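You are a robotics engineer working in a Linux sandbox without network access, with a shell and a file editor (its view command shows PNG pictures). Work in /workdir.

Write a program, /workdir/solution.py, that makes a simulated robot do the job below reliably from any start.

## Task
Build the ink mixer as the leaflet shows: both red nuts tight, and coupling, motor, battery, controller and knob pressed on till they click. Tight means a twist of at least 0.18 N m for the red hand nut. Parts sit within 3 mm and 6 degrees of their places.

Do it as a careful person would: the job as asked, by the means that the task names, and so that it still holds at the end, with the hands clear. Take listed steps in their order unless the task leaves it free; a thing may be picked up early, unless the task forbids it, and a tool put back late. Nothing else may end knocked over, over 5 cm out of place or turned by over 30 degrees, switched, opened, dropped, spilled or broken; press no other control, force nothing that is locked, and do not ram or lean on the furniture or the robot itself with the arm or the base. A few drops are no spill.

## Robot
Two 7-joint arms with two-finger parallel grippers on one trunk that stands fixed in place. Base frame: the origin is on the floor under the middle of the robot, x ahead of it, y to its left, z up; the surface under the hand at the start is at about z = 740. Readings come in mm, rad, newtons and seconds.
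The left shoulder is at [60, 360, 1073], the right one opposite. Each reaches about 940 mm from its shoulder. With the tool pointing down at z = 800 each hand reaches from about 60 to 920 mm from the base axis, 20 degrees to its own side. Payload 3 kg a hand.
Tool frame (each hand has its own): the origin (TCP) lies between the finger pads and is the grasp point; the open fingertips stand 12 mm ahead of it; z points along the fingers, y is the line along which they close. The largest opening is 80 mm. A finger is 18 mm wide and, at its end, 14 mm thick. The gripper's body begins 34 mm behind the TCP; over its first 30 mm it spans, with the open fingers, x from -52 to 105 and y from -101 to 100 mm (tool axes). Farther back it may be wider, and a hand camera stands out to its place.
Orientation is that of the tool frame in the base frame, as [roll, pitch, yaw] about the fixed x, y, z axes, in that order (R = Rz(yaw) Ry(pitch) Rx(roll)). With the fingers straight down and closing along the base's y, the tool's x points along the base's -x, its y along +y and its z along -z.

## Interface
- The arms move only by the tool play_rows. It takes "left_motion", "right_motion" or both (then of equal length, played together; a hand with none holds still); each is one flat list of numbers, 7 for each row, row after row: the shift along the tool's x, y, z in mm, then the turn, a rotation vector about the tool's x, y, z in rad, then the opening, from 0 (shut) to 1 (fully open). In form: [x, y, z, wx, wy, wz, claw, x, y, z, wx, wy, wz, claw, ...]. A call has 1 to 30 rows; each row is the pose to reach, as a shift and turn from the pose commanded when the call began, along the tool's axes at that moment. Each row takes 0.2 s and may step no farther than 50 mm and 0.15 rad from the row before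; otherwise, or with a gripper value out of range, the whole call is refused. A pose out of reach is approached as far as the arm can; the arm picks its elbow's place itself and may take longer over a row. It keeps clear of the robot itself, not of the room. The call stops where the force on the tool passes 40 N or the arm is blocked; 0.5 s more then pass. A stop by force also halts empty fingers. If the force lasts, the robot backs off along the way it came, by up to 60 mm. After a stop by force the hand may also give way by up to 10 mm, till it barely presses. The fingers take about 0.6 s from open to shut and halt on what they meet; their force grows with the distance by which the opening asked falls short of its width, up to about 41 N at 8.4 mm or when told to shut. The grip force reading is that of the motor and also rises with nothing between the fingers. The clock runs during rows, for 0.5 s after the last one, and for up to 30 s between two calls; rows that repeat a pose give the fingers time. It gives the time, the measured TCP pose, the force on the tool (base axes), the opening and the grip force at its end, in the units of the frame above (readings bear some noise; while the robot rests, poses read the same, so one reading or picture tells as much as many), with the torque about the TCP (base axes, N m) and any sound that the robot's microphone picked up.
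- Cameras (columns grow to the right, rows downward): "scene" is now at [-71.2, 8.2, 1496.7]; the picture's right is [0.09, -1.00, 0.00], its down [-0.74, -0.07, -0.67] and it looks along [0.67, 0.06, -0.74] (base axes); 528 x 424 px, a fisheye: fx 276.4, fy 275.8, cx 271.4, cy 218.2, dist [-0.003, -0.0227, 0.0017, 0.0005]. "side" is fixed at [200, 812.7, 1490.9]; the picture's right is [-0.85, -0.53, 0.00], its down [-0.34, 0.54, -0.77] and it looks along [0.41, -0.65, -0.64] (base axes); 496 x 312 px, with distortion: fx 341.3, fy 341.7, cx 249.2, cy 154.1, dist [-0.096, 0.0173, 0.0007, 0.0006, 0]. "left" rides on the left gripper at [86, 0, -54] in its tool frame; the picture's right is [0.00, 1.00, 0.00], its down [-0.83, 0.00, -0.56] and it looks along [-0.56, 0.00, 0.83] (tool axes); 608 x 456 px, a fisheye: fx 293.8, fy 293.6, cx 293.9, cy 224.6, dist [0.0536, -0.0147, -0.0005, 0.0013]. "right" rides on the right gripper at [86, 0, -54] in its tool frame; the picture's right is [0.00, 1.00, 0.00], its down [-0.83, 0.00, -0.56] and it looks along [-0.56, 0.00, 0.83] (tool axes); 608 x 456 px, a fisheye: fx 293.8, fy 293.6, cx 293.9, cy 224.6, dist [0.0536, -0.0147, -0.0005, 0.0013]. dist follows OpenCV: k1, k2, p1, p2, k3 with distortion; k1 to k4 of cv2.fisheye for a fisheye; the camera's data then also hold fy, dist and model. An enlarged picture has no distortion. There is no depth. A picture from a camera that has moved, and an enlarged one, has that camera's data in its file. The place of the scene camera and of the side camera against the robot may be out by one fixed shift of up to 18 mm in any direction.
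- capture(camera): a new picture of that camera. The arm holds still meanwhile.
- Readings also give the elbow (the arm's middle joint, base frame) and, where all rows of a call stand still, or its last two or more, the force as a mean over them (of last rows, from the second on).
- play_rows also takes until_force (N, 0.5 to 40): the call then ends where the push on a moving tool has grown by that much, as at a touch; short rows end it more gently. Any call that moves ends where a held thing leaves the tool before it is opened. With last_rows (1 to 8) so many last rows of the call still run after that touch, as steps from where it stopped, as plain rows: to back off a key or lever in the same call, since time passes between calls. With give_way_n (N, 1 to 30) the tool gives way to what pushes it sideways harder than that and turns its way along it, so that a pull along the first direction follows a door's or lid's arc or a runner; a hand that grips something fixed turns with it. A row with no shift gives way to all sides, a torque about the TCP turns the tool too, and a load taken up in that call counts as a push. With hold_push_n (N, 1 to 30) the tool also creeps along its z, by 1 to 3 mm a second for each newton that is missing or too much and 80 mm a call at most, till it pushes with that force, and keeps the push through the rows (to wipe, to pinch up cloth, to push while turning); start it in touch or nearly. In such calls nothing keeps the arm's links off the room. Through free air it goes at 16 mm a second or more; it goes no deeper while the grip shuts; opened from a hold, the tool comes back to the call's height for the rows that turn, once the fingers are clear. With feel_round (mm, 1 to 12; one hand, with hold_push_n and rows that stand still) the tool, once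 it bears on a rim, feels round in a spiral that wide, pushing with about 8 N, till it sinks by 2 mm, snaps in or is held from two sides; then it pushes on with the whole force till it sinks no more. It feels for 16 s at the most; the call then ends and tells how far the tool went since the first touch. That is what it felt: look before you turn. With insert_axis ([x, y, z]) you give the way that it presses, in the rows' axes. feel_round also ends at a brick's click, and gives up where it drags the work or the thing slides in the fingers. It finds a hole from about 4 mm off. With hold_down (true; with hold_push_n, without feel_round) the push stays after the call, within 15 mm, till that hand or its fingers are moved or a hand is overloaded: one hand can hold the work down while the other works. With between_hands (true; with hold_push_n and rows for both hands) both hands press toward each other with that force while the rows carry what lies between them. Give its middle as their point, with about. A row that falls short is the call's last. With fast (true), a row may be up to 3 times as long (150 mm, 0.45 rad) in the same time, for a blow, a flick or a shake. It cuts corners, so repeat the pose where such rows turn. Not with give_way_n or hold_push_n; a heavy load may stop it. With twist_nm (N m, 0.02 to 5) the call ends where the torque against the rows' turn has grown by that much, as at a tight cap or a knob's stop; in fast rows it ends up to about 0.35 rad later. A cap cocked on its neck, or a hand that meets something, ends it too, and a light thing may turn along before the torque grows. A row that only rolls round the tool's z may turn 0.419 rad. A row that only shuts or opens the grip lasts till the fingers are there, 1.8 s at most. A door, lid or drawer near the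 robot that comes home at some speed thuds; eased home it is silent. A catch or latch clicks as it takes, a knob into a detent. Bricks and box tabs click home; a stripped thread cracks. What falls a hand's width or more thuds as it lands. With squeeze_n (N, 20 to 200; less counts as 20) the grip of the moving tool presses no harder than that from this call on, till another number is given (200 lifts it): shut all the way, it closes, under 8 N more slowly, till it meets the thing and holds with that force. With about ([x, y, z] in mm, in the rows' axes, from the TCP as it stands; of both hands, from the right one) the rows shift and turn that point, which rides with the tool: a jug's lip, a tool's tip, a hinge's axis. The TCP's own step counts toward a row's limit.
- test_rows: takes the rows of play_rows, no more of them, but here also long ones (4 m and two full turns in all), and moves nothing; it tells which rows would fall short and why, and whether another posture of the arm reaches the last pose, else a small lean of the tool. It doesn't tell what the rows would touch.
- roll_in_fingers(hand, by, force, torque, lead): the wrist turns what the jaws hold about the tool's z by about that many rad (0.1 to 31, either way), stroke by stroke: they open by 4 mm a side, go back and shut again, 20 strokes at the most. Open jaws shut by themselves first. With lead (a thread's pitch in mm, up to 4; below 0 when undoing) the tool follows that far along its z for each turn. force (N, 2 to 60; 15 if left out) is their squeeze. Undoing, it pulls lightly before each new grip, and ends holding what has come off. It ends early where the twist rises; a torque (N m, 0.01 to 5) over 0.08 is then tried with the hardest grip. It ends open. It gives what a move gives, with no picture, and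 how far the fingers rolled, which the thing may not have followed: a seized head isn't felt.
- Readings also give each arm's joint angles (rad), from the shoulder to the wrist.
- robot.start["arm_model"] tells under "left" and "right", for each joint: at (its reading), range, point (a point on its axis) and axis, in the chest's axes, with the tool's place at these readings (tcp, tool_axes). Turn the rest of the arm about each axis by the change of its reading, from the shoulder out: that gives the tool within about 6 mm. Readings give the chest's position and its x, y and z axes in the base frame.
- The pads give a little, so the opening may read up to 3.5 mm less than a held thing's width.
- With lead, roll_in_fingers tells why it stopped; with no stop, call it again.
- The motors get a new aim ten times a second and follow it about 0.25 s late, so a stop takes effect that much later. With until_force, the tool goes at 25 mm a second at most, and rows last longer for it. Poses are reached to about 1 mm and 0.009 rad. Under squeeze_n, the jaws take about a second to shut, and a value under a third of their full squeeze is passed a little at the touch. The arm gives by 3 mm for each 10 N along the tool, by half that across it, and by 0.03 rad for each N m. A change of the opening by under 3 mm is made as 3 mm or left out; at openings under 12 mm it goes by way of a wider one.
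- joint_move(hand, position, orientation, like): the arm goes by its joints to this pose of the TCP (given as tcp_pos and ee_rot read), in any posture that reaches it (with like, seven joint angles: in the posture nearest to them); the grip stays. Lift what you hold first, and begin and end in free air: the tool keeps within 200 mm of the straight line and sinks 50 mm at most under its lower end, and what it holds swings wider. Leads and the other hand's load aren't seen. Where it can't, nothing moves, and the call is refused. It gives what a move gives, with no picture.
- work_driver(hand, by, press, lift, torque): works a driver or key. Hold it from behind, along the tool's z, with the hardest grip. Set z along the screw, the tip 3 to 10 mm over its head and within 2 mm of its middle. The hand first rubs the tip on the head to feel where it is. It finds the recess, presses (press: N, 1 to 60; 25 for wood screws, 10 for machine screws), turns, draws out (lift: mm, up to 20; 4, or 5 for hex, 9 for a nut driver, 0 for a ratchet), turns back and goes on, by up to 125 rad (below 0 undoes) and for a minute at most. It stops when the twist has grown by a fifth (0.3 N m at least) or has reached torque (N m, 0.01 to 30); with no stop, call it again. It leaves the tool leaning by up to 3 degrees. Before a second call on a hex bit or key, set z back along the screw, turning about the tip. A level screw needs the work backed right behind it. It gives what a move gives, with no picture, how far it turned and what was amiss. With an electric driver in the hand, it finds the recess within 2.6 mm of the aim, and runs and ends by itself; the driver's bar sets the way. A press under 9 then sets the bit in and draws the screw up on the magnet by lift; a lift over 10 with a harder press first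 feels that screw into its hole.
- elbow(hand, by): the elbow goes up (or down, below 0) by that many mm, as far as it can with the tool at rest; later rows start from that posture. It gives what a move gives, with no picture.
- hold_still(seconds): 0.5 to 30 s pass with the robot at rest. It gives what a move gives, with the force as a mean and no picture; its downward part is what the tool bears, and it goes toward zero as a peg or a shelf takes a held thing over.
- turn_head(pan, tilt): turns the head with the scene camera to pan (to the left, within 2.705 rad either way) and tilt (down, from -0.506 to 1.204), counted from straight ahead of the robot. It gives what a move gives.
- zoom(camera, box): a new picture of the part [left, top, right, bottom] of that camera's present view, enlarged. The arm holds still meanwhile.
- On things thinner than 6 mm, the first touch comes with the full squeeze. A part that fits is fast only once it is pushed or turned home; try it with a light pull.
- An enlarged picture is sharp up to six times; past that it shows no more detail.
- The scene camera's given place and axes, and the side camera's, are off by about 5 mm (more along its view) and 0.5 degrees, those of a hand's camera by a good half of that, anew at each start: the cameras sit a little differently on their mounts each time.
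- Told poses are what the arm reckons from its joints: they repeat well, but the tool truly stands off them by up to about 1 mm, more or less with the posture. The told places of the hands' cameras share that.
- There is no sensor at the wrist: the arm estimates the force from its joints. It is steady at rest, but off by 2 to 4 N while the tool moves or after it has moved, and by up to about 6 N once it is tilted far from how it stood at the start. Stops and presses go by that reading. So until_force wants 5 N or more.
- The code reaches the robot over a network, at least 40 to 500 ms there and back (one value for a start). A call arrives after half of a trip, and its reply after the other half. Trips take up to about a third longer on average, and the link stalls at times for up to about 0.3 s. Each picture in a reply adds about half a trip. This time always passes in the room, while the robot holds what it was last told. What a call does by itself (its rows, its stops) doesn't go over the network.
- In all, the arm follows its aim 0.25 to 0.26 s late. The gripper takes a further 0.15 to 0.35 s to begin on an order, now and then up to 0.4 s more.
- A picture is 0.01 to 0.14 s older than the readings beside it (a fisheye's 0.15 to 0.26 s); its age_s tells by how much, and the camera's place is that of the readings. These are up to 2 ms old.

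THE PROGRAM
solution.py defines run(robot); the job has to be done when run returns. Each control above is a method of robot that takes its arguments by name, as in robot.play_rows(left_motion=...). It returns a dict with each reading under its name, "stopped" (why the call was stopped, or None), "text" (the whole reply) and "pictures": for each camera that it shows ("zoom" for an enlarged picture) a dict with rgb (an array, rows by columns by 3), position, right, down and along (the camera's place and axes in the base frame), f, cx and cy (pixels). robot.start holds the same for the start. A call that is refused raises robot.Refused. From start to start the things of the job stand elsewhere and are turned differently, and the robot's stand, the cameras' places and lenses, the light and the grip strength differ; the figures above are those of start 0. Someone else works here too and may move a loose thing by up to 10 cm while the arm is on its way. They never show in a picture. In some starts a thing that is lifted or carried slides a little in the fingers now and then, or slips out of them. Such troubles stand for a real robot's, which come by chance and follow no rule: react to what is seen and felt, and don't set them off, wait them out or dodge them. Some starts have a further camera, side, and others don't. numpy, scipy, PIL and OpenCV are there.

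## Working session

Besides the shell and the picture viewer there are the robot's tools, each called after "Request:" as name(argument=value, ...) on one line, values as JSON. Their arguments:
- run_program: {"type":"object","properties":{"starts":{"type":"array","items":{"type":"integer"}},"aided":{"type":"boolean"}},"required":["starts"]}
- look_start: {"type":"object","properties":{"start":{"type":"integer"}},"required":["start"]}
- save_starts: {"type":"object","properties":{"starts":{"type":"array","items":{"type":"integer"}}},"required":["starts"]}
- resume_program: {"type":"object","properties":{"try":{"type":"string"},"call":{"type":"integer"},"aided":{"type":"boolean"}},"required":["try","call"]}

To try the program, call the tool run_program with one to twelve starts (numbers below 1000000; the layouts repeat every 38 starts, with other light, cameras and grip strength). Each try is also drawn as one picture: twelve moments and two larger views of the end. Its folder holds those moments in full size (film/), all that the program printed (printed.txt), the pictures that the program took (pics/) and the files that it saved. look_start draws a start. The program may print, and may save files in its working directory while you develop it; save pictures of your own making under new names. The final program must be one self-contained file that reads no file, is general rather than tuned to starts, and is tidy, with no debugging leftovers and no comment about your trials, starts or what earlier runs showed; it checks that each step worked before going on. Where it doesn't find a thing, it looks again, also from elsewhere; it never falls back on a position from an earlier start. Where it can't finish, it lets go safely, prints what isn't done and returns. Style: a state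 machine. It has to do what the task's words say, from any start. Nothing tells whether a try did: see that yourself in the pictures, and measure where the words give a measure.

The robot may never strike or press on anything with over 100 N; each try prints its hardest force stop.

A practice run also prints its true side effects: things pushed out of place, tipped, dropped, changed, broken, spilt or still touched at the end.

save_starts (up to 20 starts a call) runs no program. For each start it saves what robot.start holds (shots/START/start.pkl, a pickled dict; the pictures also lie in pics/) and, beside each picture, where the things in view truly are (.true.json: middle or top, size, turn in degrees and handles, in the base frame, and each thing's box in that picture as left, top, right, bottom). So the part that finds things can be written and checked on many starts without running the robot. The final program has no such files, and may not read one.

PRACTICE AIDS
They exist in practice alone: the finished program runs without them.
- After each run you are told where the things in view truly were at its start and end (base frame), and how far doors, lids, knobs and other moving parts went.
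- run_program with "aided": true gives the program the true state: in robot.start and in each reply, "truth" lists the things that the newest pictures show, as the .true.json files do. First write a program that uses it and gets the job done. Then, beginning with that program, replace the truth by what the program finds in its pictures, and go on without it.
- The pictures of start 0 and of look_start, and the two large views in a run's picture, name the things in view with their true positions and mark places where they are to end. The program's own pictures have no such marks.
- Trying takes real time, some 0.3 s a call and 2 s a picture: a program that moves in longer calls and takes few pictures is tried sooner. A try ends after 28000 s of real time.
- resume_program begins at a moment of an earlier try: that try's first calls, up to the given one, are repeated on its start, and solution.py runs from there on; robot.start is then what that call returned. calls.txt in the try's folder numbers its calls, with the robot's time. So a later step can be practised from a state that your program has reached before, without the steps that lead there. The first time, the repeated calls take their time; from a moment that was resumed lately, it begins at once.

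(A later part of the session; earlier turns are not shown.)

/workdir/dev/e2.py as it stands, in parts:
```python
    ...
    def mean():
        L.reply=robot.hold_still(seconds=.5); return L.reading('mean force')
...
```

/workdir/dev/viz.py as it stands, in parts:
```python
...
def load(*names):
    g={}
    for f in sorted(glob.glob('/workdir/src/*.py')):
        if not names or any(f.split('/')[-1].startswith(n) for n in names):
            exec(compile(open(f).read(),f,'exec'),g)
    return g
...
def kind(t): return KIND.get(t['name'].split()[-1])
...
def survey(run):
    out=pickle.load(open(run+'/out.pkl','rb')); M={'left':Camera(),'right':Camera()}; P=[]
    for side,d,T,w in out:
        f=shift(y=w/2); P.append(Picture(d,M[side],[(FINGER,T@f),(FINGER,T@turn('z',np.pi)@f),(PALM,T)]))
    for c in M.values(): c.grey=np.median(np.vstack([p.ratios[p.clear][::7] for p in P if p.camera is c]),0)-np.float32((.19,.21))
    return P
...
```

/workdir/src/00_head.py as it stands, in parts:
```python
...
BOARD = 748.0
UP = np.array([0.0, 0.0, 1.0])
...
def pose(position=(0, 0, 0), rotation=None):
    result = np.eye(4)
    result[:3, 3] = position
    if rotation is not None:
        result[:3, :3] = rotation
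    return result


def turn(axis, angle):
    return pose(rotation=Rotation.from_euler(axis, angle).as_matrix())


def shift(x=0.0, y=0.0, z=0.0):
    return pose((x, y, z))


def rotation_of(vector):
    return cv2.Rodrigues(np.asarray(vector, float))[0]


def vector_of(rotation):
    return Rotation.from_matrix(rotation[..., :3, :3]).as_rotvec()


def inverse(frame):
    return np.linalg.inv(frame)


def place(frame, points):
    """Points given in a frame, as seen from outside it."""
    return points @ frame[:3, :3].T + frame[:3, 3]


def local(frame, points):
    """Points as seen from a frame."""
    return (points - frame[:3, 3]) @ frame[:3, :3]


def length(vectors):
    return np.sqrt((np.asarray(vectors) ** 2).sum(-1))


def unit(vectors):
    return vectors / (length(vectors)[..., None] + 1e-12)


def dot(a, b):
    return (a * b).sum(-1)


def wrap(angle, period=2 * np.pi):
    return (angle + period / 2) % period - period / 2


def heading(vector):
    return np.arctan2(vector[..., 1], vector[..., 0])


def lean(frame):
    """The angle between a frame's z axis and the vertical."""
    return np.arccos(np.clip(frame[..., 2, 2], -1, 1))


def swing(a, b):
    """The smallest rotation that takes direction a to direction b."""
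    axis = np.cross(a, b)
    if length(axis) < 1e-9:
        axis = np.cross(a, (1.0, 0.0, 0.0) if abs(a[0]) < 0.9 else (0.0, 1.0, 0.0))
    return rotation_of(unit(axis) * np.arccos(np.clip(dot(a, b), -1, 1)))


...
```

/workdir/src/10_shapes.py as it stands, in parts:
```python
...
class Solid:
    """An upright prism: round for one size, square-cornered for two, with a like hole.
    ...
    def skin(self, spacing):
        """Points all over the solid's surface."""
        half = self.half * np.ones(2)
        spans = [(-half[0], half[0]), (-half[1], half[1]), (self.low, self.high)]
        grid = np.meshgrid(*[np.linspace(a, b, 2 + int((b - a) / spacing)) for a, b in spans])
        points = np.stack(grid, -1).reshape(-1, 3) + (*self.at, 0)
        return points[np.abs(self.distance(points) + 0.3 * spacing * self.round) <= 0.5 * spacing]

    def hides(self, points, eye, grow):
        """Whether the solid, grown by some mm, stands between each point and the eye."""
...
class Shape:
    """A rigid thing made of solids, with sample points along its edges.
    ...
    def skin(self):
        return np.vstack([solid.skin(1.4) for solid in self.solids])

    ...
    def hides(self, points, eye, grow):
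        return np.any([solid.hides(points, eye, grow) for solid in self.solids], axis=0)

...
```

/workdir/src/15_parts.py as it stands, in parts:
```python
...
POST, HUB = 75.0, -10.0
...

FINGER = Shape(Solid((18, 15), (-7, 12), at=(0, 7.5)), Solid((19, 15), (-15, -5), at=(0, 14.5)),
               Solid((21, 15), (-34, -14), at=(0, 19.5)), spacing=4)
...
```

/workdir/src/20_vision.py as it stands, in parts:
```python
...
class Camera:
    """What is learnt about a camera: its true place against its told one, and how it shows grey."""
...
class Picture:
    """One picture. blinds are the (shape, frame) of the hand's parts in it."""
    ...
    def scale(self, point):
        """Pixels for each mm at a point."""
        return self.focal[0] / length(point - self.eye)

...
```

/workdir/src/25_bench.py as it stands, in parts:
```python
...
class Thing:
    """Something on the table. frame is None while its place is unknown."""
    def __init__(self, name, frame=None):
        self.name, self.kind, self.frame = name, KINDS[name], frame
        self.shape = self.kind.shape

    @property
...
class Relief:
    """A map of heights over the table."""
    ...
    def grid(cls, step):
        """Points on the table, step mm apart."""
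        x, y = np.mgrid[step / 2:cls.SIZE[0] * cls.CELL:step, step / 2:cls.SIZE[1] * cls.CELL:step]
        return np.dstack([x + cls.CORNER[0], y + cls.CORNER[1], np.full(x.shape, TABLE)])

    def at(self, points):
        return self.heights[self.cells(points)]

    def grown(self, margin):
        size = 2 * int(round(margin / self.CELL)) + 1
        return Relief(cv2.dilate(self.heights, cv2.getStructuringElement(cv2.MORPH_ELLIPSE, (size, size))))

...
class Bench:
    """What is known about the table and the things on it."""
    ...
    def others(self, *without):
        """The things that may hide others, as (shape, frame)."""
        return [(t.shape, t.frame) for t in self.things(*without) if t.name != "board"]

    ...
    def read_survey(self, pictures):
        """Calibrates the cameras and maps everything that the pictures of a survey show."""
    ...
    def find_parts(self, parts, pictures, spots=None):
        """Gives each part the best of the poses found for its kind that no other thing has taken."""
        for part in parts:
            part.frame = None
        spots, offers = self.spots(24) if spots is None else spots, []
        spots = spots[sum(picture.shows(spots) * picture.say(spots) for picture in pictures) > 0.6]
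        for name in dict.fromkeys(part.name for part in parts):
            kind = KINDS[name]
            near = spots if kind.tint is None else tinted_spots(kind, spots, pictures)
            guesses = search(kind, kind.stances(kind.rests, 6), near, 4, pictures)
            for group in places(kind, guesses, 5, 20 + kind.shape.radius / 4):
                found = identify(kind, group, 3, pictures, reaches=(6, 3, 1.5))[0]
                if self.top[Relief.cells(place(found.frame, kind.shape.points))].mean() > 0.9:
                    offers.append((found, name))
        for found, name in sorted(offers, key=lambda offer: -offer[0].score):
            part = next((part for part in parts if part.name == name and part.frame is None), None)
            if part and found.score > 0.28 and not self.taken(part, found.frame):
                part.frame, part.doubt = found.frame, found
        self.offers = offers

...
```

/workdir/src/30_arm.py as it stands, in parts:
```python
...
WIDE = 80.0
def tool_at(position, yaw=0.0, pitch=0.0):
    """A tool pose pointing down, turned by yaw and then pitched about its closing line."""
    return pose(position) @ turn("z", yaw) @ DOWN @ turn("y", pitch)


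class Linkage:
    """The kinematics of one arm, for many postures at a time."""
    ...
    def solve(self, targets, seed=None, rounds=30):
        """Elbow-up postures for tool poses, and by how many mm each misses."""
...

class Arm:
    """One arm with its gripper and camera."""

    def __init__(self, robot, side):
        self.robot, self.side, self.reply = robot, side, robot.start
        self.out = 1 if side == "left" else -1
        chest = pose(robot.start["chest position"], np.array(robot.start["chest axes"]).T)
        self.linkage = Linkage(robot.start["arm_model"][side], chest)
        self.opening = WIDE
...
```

```bash
cd /workdir && python3 - <<'E'
s=open('/workdir/src/15_parts.py').read()
s=s[:s.index("FINGER = ")]+'''
class Grip:
    """An upright line in a part, from z[0] to z[1], on both sides of which the pads may press.

    turns are the closing directions in degrees from the part's y axis.
    """

    def __init__(self, width, z, turns=range(0, 360, 15), at=(0, 0)):
        self.width, self.z, self.turns, self.at = width, z, np.radians(turns), at


ALONG_X, ALONG_Y = (90, 270), (0, 180)
GRIPS = dict(
    stand=[Grip(67.6, (13, 20.5), range(0, 360, 5), (HUB, 0))],
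    beaker=[Grip(56, (0, 70))],
    paddle=[Grip(12, (32, 114))],
    lid=[Grip(58, (6, 16))],
    spacer=[Grip(24, (0, 88))],
    bridge=[Grip(62, (0, 10), ALONG_X, (HUB, y)) for y in (-30, 30)] + [Grip(32, (0, 10), ALONG_Y, (36, 0))],
    bush=[Grip(28, (8, 17))],
    nut=[Grip(26, (6, 18), range(0, 360, 60))],
    coupling=[Grip(24, (0, 19))],
    motor=[Grip(48, (0, 79))],
    battery=[Grip(50, (0, 36), ALONG_X), Grip(30, (0, 36), ALONG_Y)],
    controller=[Grip(40, (0, 22), ALONG_X), Grip(30, (0, 22), ALONG_Y)],
    knob=[Grip(24, (0, 18))],
)


class Step:
    """A step of the leaflet: a part and its seat in the stand's frame.

    The part first meets its guide and ends in its socket. It is then left, screwed or pressed.
    """

    def __init__(self, name, seat, guide, socket=None, finish="leave"):
        self.name, self.seat, self.finish = name, np.array(seat, float), finish
        self.guide, self.socket = guide, socket or guide
        self.part = None


def leaflet():
    return [Step("beaker", (HUB, 0, 12.5), "stand"),
            Step("paddle", (HUB, 0, 15.5), "beaker"),
            Step("lid", (HUB, 0, 76.5), "paddle", "beaker"),
            *[Step("spacer", (x, 0, 12.5), "stand") for x in (-POST, POST)],
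            Step("bridge", (0, 0, 100.5), "stand"),
            Step("bush", (HUB, 0, 102.5), "paddle", "bridge"),
            *[Step("nut", (x, 0, 110.5), "stand", finish="screw") for x in (-POST, POST)],
            Step("coupling", (HUB, 0, 120), "paddle", finish="press"),
            Step("motor", (HUB, 0, 110.5), "bridge", finish="press"),
            Step("battery", (HUB, 56, 110.5), "bridge", finish="press"),
            Step("controller", (HUB, -56, 110.5), "bridge", finish="press"),
            Step("knob", (HUB, -56, 133), "controller", finish="press")]


FINGER = Shape(Solid((18, 15), (-7, 12), at=(0, 7.5)), Solid((19, 15), (-15, -5), at=(0, 14.5)),
               Solid((21, 15), (-34, -14), at=(0, 19.5)), spacing=4)
PALM = Shape(Solid((42, 204), (-104, -34)), spacing=8)
FINGER_SKIN = np.vstack([solid.skin(5) for solid in FINGER.solids])
HAND_SKIN = np.vstack([Solid((42, 204), (-50, -34)).skin(7), Solid((42, 204), (-104, -60)).skin(16),
                       Solid((28, 34), (-100, -43), at=(-41, 0)).skin(8), Solid((48, 36), (-100, -43), at=(84, 0)).skin(8),
                       Solid((40, 34), (-104, -62), at=(40, 0)).skin(12),
                       Solid(104, (-170, -104)).skin(18), Solid(150, (-290, -170)).skin(30)])


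def hand_skin(opening):
    """Points on the hand and the wrist, in the tool's frame."""
    finger = FINGER_SKIN + (0, opening / 2, 0)
    return np.vstack([HAND_SKIN, finger, finger * (1, -1, 1)])
'''
open('/workdir/src/15_parts.py','w').write(s)
s=open('/workdir/src/25_bench.py').read()
s=s.replace("        self.shape = self.kind.shape\n","        self.shape, self.fitted = self.kind.shape, False\n")
s=s.replace("found.score > 0.28","found.score > 0.22")
open('/workdir/src/25_bench.py','w').write(s)
s=open('/workdir/src/30_arm.py').read()
s=s[:s.index("class Arm:")]+'''class Link:
    """The line to the robot. Keeps its newest reply and the sounds heard."""

    def __init__(self, robot):
        self.robot, self.reply, self.heard = robot, robot.start, ""

    def call(self, control, **arguments):
        self.reply = getattr(self.robot, control)(**arguments)
        self.heard += " ".join(line for line in self.reply["text"].lower().splitlines() if "sound" in line)
        return self.reply


class Arm:
    """One arm with its gripper and camera."""

    def __init__(self, link, side):
        start = link.reply
        self.link, self.side = link, side
        self.out = 1 if side == "left" else -1
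        self.linkage = Linkage(start["arm_model"][side], pose(start["chest position"], np.array(start["chest axes"]).T))
        self.shoulder = self.linkage.points[1]
        self.opening = WIDE
        self.camera, self.lens = Camera(), start["pictures"][side]
        self.eye = inverse(self.tool) @ Picture(self.lens, self.camera).told

    def reading(self, name):
        return np.array(self.link.reply[f"{self.side}_{name}"], float)

    @property
    def tool(self):
        return pose(self.reading("tcp_pos"), Rotation.from_euler("xyz", self.reading("ee_rot")).as_matrix())

    @property
    def width(self):
        return float(self.reading("gripper_width"))

    def span(self, points):
        """How far points are from the shoulder, seen from above."""
        return length((points - self.shoulder)[..., :2])

    def strain(self, tools):
        """How awkward tool poses are; infinite where the arm has no reach to spare."""
        linkage, targets = self.linkage, tools.copy()
        targets[:, :3, 3] += 14 * unit((tools[:, :3, 3] - self.shoulder) * (1, 1, 0)) + 15 * UP
        wrist = self.span(targets[:, :3, 3] - 210 * targets[:, :3, 2])
        strain, near = np.full(len(tools), np.inf), np.flatnonzero(wrist < 850)
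        if len(near):
            joints, miss = linkage.solve(targets[near])
            used = np.abs(2 * joints - linkage.high - linkage.low) / (linkage.high - linkage.low)
            strain[near] = np.where((miss < 1) & (used[:, 6] < 0.95),
                                    2 * (used[:, 4:] ** 8).sum(1) + (np.maximum(wrist[near] - 680, 0) / 100) ** 2, np.inf)
        return strain

    def play(self, frames, **options):
        """Plays tool poses as rows. Tells whether they ran to their end."""
        for first in range(0, len(frames), 30):
            steps = inverse(self.tool) @ np.array(frames[first:first + 30])
            rows = np.c_[steps[:, :3, 3], vector_of(steps), np.full(len(steps), self.opening / WIDE)]
            if self.link.call("play_rows", **{f"{self.side}_motion": rows.ravel().tolist()}, **options)["stopped"]:
                return False
        return True

    def path(self, start, target, pace=1.0):
        """Eased poses on a straight line, rolling the way that the wrist allows."""
        tilt = vector_of(swing(start[:3, 2], target[:3, 2]))
        roll = heading((rotation_of(tilt) @ start[:3, :3]).T @ target[:3, 0])
        way = target[:3, 3] - start[:3, 3]
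        if abs(roll) > 0.3:
            wrist = self.linkage.solve(np.array([start, target]))[0][:, 6]
            now = self.reading("joint angles")[6]
            wrist[0] = now + wrap(wrist[0] - now)
            roll += 2 * np.pi * round((self.linkage.roll_sign * (wrist[1] - wrist[0]) - roll) / (2 * np.pi))
        cruise = max(length(way) / 36, np.hypot(length(tilt), roll) / 0.115) / pace
        speeds = np.ones(1) if cruise < 0.3 else np.r_[0.5, np.ones(int(cruise)), 0.5]
        return [pose(start[:3, 3] + s * way, rotation_of(s * tilt) @ start[:3, :3]) @ turn("z", s * roll)
                for s in np.cumsum(speeds) / speeds.sum()]

    def move(self, target, pace=1.0, rest=0, **options):
        return self.play(self.path(self.tool, target, pace) + [target] * rest, **options)

    def travel(self, target, relief, load=np.zeros((0, 3))):
        """Goes up, across just above everything on the way, and down. load are points in the tool's frame."""
        start, points = self.tool, np.vstack([hand_skin(max(self.width, self.opening)), load])
        route = np.array([start] + self.path(start, target, 3 / 8))
        level = (route[:, 2, 3] - relief.grown(14).room(route, points)).max() + 12
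        above = [shift(z=max(level - end[2, 3], 0)) @ end for end in (start, target)]
        corners = [start, *above, target]
        frames = [frame for a, b in zip(corners, corners[1:]) if not np.allclose(a, b) for frame in self.path(a, b)]
        return self.play(frames + [target] * 2)

    def jaws(self, opening, **options):
        self.opening = float(np.clip(opening, 0, WIDE))
        self.play([self.tool] * 2, **options)

    def blinds(self):
        """The fingers and the palm, as things that hide others."""
        finger = shift(y=self.width / 2)
        return [(FINGER, self.tool @ finger), (FINGER, self.tool @ turn("z", np.pi) @ finger), (PALM, self.tool)]

    def look(self):
        data = self.link.call("capture", camera=self.side)["pictures"][self.side]
        return Picture(data, self.camera, self.blinds())

    def zoom(self, points, margin=10.0):
        """An enlarged picture of the place round some points."""
        view = Picture(self.lens, self.camera)
        view.told = self.tool @ self.eye
        pixels = view.pixels(points)
        size = np.array(view.rgb.shape[1::-1])
        middle = ((pixels.min(0) + pixels.max(0)) / 2).clip(40, size - 40)
        half = np.clip(np.ptp(pixels, axis=0).max() / 2 + margin * view.scale(points.mean(0)), size[0] / 12, 200)
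        box = np.r_[np.maximum(middle - half, 0), np.minimum(middle + half, size)]
        data = self.link.call("zoom", camera=self.side, box=box.tolist())["pictures"]["zoom"]
        return Picture(data, self.camera, self.blinds())

    def viewpoint(self, point, distance, yaw, pitch=0.0):
        """The tool pose that has a point a little above the middle of the camera's view."""
        tool = tool_at((0, 0, 0), yaw, pitch)
        return pose(point - place(tool @ self.eye, distance * np.array([0, -0.12, 1]))) @ tool
'''
open('/workdir/src/30_arm.py','w').write(s)
E
cat > src/40_plan.py <<'E'


# ------------------------------------------------------------------ planning

PICK_GAP, RELEASE_GAP = 9.0, 5.0


def tilt_of(tools):
    """How far tools point from straight down, in degrees."""
    return np.degrees(np.arccos(np.clip(-tools[..., 2, 2], -1, 1)))


class Move:
    """A way to bring a part to a goal: the arm, the tool's pose in the part's frame and the grip."""

    def __init__(self, arm, grasp, grip, goal):
        self.arm, self.grasp, self.grip, self.goal = arm, grasp, grip, goal


class Planner:
    """Chooses grasps, free spots and viewpoints that the arms can reach and that touch nothing."""

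    def __init__(self, bench, arms):
        self.bench, self.arms = bench, arms

    def grasps(self, part, pitches):
        """Tool poses in a part's frame with their grips and costs, the cheapest first."""
        frames, grips, costs = [], [], []
        level = heading(np.cross(UP @ part.frame[:3, :3], UP)) - np.pi / 2
        for grip in GRIPS[part.name]:
            turns = grip.turns
            if len(turns) > 2 and lean(part.frame) > 0.1 and lean(part.frame) < np.pi - 0.1:
                turns = level + (np.array([0, np.pi]) if abs(part.frame[2, 2]) < 0.8 else np.radians(np.arange(0, 360, 15)))
            low, high = grip.z
            line = np.c_[np.tile(grip.at, (int(high - low), 1)), low + 0.5 + np.arange(int(high - low))]
            heights = np.r_[np.arange(high + 7, high - 12, -2), np.arange(high - 16, low - 8, -5)]
            for pitch in np.radians(pitches):
                for height in heights:
                    for back in (0, 4, 8) if abs(np.sin(pitch)) > 0.55 else (0,):
                        grasp = tool_at((*grip.at, height), 0, pitch) @ shift(z=-back)
                        x, _, z = local(grasp, line).T
                        bite = ((np.abs(x) < 8.5) & (z > -6) & (z < 11.5)).sum()
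                        if bite >= 5:
                            frames += [shift(*grip.at) @ turn("z", a) @ shift(*np.negative(grip.at)) @ grasp for a in turns]
                            grips += [grip] * len(turns)
                            costs += [0.3 * (min(len(line), 16) - min(bite, 16)) + 0.12 * back] * len(turns)
        frames = np.array(frames)
        tools = part.frame @ frames
        lever = length((tools[:, :3, 3] - part.middle)[:, :2])
        costs = np.array(costs) + (tilt_of(tools) / 25) ** 2 + 10 * tools[:, 2, 1] ** 2 + lever / 30
        order = np.argsort(costs)
        order = order[(tilt_of(tools[order]) < 66) & (np.abs(tools[order, 2, 1]) < 0.4)]
        return frames[order], np.array(grips)[order], costs[order]

    def crowding(self, tools, openings, reliefs):
        """A cost for how near the hand comes to things; infinite where it would touch."""
        costs = np.zeros(len(tools))
        for opening in set(openings):
            points, some = hand_skin(min(opening, WIDE)), np.flatnonzero(openings == opening)
            for relief, cost in zip(reliefs, (np.inf, 1.5, 0.7)):
                if len(some):
                    rooms = relief.room(tools[some], points)
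                    costs[some] += np.where(rooms < 2, cost, 0)
                    some = some[np.isfinite(costs[some])]
        return costs

    def reliefs(self, part):
        """The bench with all things, and with wider margins round all but the part."""
        around = self.bench.relief(part)
        return self.bench.relief().grown(2), around.grown(6), around.grown(12)

    def pair(self, part, pitches, goals_for, batch):
        """The cheapest move found among the grasps and the goals that each of them allows."""
        frames, grips, costs = self.grasps(part, pitches)
        widths = np.array([grip.width for grip in grips])
        reliefs, best = self.reliefs(part), (np.inf, None)
        around = self.bench.relief(part)
        there = around.grown(2), around.grown(6), around.grown(12)
        for first in range(0, len(frames), batch):
            if costs[first] > best[0] - 1:
                break
            some = np.arange(first, min(first + batch, len(frames)))
            tools = part.frame @ frames[some]
            crowded = costs[some] + self.crowding(tools, widths[some] + 2 * PICK_GAP, reliefs)
            for arm in self.arms:
                picks = crowded.copy()
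                picks[picks < best[0]] += arm.strain(tools[picks < best[0]])
                offers = [(picks[k] + cost, some[k], goal) for k in np.argsort(picks)[:40] if picks[k] < best[0]
                          for cost, goal in goals_for(arm, frames[some[k]], tools[k])]
                if not offers:
                    continue
                totals, chosen, goals = (np.array(column) for column in zip(*offers))
                ends = goals @ frames[chosen]
                totals += np.where(tilt_of(ends) < 66, (tilt_of(ends) / 25) ** 2, np.inf)
                live = totals < best[0]
                totals[live] += self.crowding(ends[live], widths[chosen[live]] + 2 * RELEASE_GAP, there)
                live = np.argsort(totals)[:300]
                live = live[totals[live] < best[0]]
                if len(live):
                    totals = totals[live] + arm.strain(ends[live])
                    k = live[totals.argmin()]
                    if totals.min() < best[0]:
                        best = totals.min(), Move(arm, frames[chosen[k]], grips[chosen[k]], goals[k])
        return best[1]

    def to_seat(self, part, seat):
        """A move that takes a part straight to its seat, or None."""
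        period = part.kind.period if part.kind.period > 3 else np.pi / 12
        goals = [seat @ turn("z", angle) for angle in np.arange(0, 2 * np.pi - 0.01, period)]

        def goals_for(arm, grasp, tool):
            if arm.span(seat[:3, 3]) > 900:
                return []
            return [(0.1 * abs(wrap(heading((goal @ grasp)[:3, 0]) - heading(tool[:3, 0]))), goal) for goal in goals]

        if lean(part.frame) > 0.6:
            return None
        return self.pair(part, (0, -8, 8, -15, 15, -22, 22, -30, 30, -38, 38), goals_for, 240)

    def to_free_spot(self, part, seat, shun=None):
        """A move that stands a part up within reach of its seat, or lays down one that is upside down."""
        spots = self.free_spots(part, seat, shun)
        flipped = lean(part.frame) > 2.2
        leans = (90, 100, 110) if flipped else (0,) if part.shape.points[:, 2].max() > 60 else (0, 8, 16)

        def goals_for(arm, grasp, tool):
            offers = []
            axis = grasp[:3, 1] * np.sign(dot(np.cross(UP @ part.frame[:3, :3], UP), grasp[:3, 1]) + 1e-6)
            for rank, angle in enumerate(np.radians(leans)):
                for sign in (1, -1) if flipped else (1,):
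                    frame = pose(rotation=rotation_of(sign * axis * angle))
                    if tilt_of(frame @ grasp) < 66:
                        points = place(frame, part.shape.points)
                        frame = shift(*-place(frame, part.shape.centre)[:2], -points[:, 2].min()) @ frame
                        offers += [(cost + 0.8 * rank, spot @ frame) for cost, spot in spots if arm.span(spot[:3, 3]) < 800]
            return offers

        base = 180 if flipped and lean(part.frame) > 2.6 else 0
        return self.pair(part, range(-180, 180, 7) if lean(part.frame) > 0.6 else range(-35, 36, 7), goals_for, 60)

    def free_spots(self, part, seat, shun):
        """Level places with room round them, at several yaws, with their costs."""
        relief = self.bench.relief(part)
        step = cv2.morphologyEx(relief.heights, cv2.MORPH_GRADIENT, np.ones((3, 3), np.uint8)) > 3
        even, room = (Relief(Relief.CELL * cv2.distanceTransform((free & self.bench.top).astype(np.uint8), cv2.DIST_L2, 3))
                      for free in (~step & (relief.heights < BOARD + 2), relief.heights < BOARD + 2))
        spots = Relief.grid(20).reshape(-1, 3)
        spots[:, 2] = relief.at(spots)
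        reach = length(part.shape.points[:, :2] - part.shape.centre[:2]).max()
        fitters = [arm for arm in self.arms if arm.span(seat[:3, 3]) < 780] or [min(self.arms, key=lambda a: a.span(seat[:3, 3]))]
        spans = np.min([arm.span(spots) for arm in fitters], 0)
        costs = (length(spots - part.middle) / 400 + np.abs(spans - 540) / 150
                 + np.maximum(reach + 100 - room.at(spots), 0) / 25)
        costs[(even.at(spots) < reach + 14) | (spans > 740) | (length(spots - part.middle) < 50)] = np.inf
        if shun is not None:
            costs[length(spots - shun) < 170] = np.inf
        chosen = []
        while len(chosen) < 8 and np.isfinite(costs.min()):
            chosen.append((costs.min(), spots[costs.argmin()]))
            costs[length(spots - chosen[-1][1]) < 70] = np.inf
        return [(cost, pose(spot) @ turn("z", yaw)) for cost, spot in chosen for yaw in np.radians(range(0, 360, 30))]

    def viewpoint(self, arm, point, points, earlier, distance, without=()):
        """A tool pose from which some points are well seen, from another side than in earlier pictures."""
        tools = np.array([arm.viewpoint(point, distance + more, yaw, pitch) for more in (0, 35, 75, 130)
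                          for pitch in (-0.15, 0.15) for yaw in np.radians(range(0, 360, 20))])
        eyes = (tools @ arm.eye)[:, :3, 3]
        sights = unit(eyes - point)
        costs = length(eyes - point) / 60 + sights[:, 2] + length(tools[:, :3, 3] - arm.tool[:3, 3]) / 400
        for picture in earlier:
            costs += 4 * np.exp(-(length(sights - unit(picture.eye - point)) / 0.7) ** 2)
        costs[self.bench.relief().grown(12).room(tools, hand_skin(WIDE)) < 12] = np.inf
        some = points[::1 + len(points) // 40]
        for shape, frame in self.bench.others(*without):
            if length(place(frame, shape.centre) - point) < shape.radius + 150:
                costs += [4 * shape.hides(local(frame, some), local(frame, eye), -1).mean() for eye in eyes]
        costs[np.isfinite(costs)] += arm.strain(tools[np.isfinite(costs)])
        return tools[costs.argmin()] if np.isfinite(costs.min()) else None
E
cat > dev/m11.py <<'E'
import sys,time; sys.path.insert(0,'/workdir/dev')
from viz import *
def world(n):
    st=pickle.load(open(f'shots/{n}/start.pkl','rb'))
    class R: start=st
    L=Link(R); arms=[Arm(L,s) for s in('left','right')]
    f=f'/tmp/bench{n}.pkl'
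    steps=leaflet(); B=Bench([Thing(s.name) for s in steps])
    try: d=pickle.load(open(f,'rb'))
    except FileNotFoundError:
        B.read_survey(survey(f'runs/010_start{n}')); d=(B.clutter,B.top,B.stand.frame,[(t.name,t.frame) for t in B.fixtures],[p.frame for p in B.parts]); pickle.dump(d,open(f,'wb'))
    B.clutter,B.top,B.stand.frame=d[:3]; B.fixtures=[Thing(*t) for t in d[3]]
    for p,fr in zip(B.parts,d[4]): p.frame=fr
    return B,arms,steps
def show(m,part):
    if not m: return 'NONE'
    T=part.frame@m.grasp; E=m.goal@m.grasp; g=m.grasp
    return '%s w%d z%.0f tilt %.0f->%.0f lean %.0f->%.0f at %s'%(m.arm.side[0],m.grip.width,g[2,3],tilt_of(T)*np.sign(T[2,0]),tilt_of(E)*np.sign(E[2,0]),np.degrees(lean(part.frame)),np.degrees(lean(m.goal)),m.goal[:2,3].round())
if __name__=='__main__':
  for n in map(int,sys.argv[1:]):
    B,arms,steps=world(n); Pl=Planner(B,arms); print('start',n,B.stand.frame[:2,3].round())
    B.stand.frame[0,3]=min(B.stand.frame[0,3],640)
    for s,p in zip(steps,B.parts):
        seat=B.stand.frame@pose(s.seat); txt=''; t0=time.time()
        for k in range(4):
            m=Pl.to_seat(p,seat)
            if m: txt+=' SEAT '+show(m,p); break
            m=Pl.to_free_spot(p,seat); txt+=' STAGE '+show(m,p)
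            if not m: break
            c=place(m.goal,p.shape.centre); a=lean(m.goal)
            if a<.5: p.frame=pose((c[0],c[1],B.relief(p).at(c)),swing(m.goal[:3,2],UP)@m.goal[:3,:3])
            else: p.frame=m.goal
        p.frame=m.goal if m else seat; p.fitted=True
        print('  ',p.name,'%.1fs'%(time.time()-t0),txt,flush=True)
E
export OMP_NUM_THREADS=1; python3 dev/m11.py 26 > /tmp/a & python3 dev/m11.py 14; wait; cat /tmp/a
```

```text
start 14 [710.  78.]
   beaker 0.5s  SEAT l w56 z63 tilt -8->-8 lean 0->0 at [641.  88.]
   paddle 0.6s  STAGE NONE
   lid 0.6s  SEAT l w58 z23 tilt 30->30 lean 0->0 at [641.  88.]
   spacer 0.4s  SEAT l w24 z79 tilt 0->-0 lean 0->0 at [645. 153.]
   spacer 0.4s  SEAT l w24 z79 tilt -1->-0 lean 1->0 at [635.   3.]
   bridge 0.1s  SEAT r w62 z15 tilt 0->0 lean 0->0 at [640.  78.]
   bush 9.8s  STAGE l w28 z16 tilt 3->0 lean 3->0 at [560. 450.] STAGE l w28 z18 tilt 0->0 lean 0->0 at [540. 590.] STAGE l w28 z18 tilt 0->0 lean 0->0 at [520. 650.] STAGE l w28 z18 tilt 0->0 lean 0->0 at [480. 690.]
   nut 0.4s  SEAT r w26 z17 tilt -7->-8 lean 1->0 at [645. 153.]
   nut 0.3s  SEAT r w26 z15 tilt 2->0 lean 2->0 at [635.   4.]
   coupling 0.8s  STAGE l w24 z13 tilt -27->49 lean 92->16 at [579. 512.] SEAT l w24 z14 tilt 0->-0 lean 0->0 at [641.  88.]
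   motor 1.6s  STAGE l w48 z72 tilt 28->-61 lean 89->0 at [660. 430.] SEAT l w48 z72 tilt 0->-0 lean 0->0 at [641.  88.]
   battery 6.9s  STAGE r w50 z17 tilt -31->42 lean 89->16 at [ 565. -407.] STAGE r w50 z31 tilt -0->0 lean 0->0 at [ 540. -350.] STAGE r w50 z31 tilt 0->0 lean 0->0 at [ 560. -410.] STAGE r w50 z31 tilt 0->0 lean 0->0 at [ 540. -350.]
   controller 0.2s  SEAT r w40 z25 tilt 21->22 lean 1->0 at [585.  92.]
   knob 0.1s  SEAT r w24 z15 tilt 7->8 lean 1->0 at [585.  92.]
start 26 [797. 180.]
   beaker 0.5s  SEAT l w56 z44 tilt -8->-8 lean 0->0 at [639. 190.]
   paddle 0.7s  SEAT l w12 z88 tilt -15->-15 lean 0->0 at [639. 190.]
   lid 0.6s  SEAT l w58 z23 tilt -8->-8 lean 1->0 at [639. 190.]
   spacer 1.3s  STAGE l w24 z45 tilt -24->65 lean 89->0 at [520. 650.] SEAT l w24 z83 tilt 0->0 lean 0->0 at [630. 255.]
   spacer 0.4s  SEAT l w24 z79 tilt -0->0 lean 0->0 at [650. 106.]
   bridge 0.2s  SEAT r w62 z18 tilt 38->38 lean 0->0 at [640. 180.]
   bush 9.8s  STAGE l w28 z18 tilt -6->-7 lean 3->0 at [520. 650.] STAGE l w28 z18 tilt 0->0 lean 0->0 at [480. 690.] STAGE l w28 z18 tilt 0->0 lean 0->0 at [520. 650.] STAGE l w28 z18 tilt 0->0 lean 0->0 at [480. 690.]
   nut 0.2s  SEAT l w26 z19 tilt -6->-8 lean 4->0 at [630. 255.]
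   nut 0.3s  STAGE NONE
   coupling 3.1s  STAGE l w24 z-2 tilt 41->-28 lean 179->110 at [558. 579.] STAGE NONE
   motor 1.4s  STAGE l w48 z58 tilt -32->58 lean 90->0 at [560. 550.] SEAT l w48 z63 tilt 0->0 lean 0->0 at [639. 190.]
   battery 1.2s  STAGE r w50 z27 tilt -32->42 lean 90->16 at [460.  16.] SEAT l w50 z37 tilt 8->8 lean 0->0 at [694. 198.]
   controller 0.2s  SEAT l w40 z25 tilt 22->22 lean 1->0 at [583. 183.]
   knob 0.2s  SEAT l w24 z17 tilt 7->8 lean 1->0 at [583. 183.]
```

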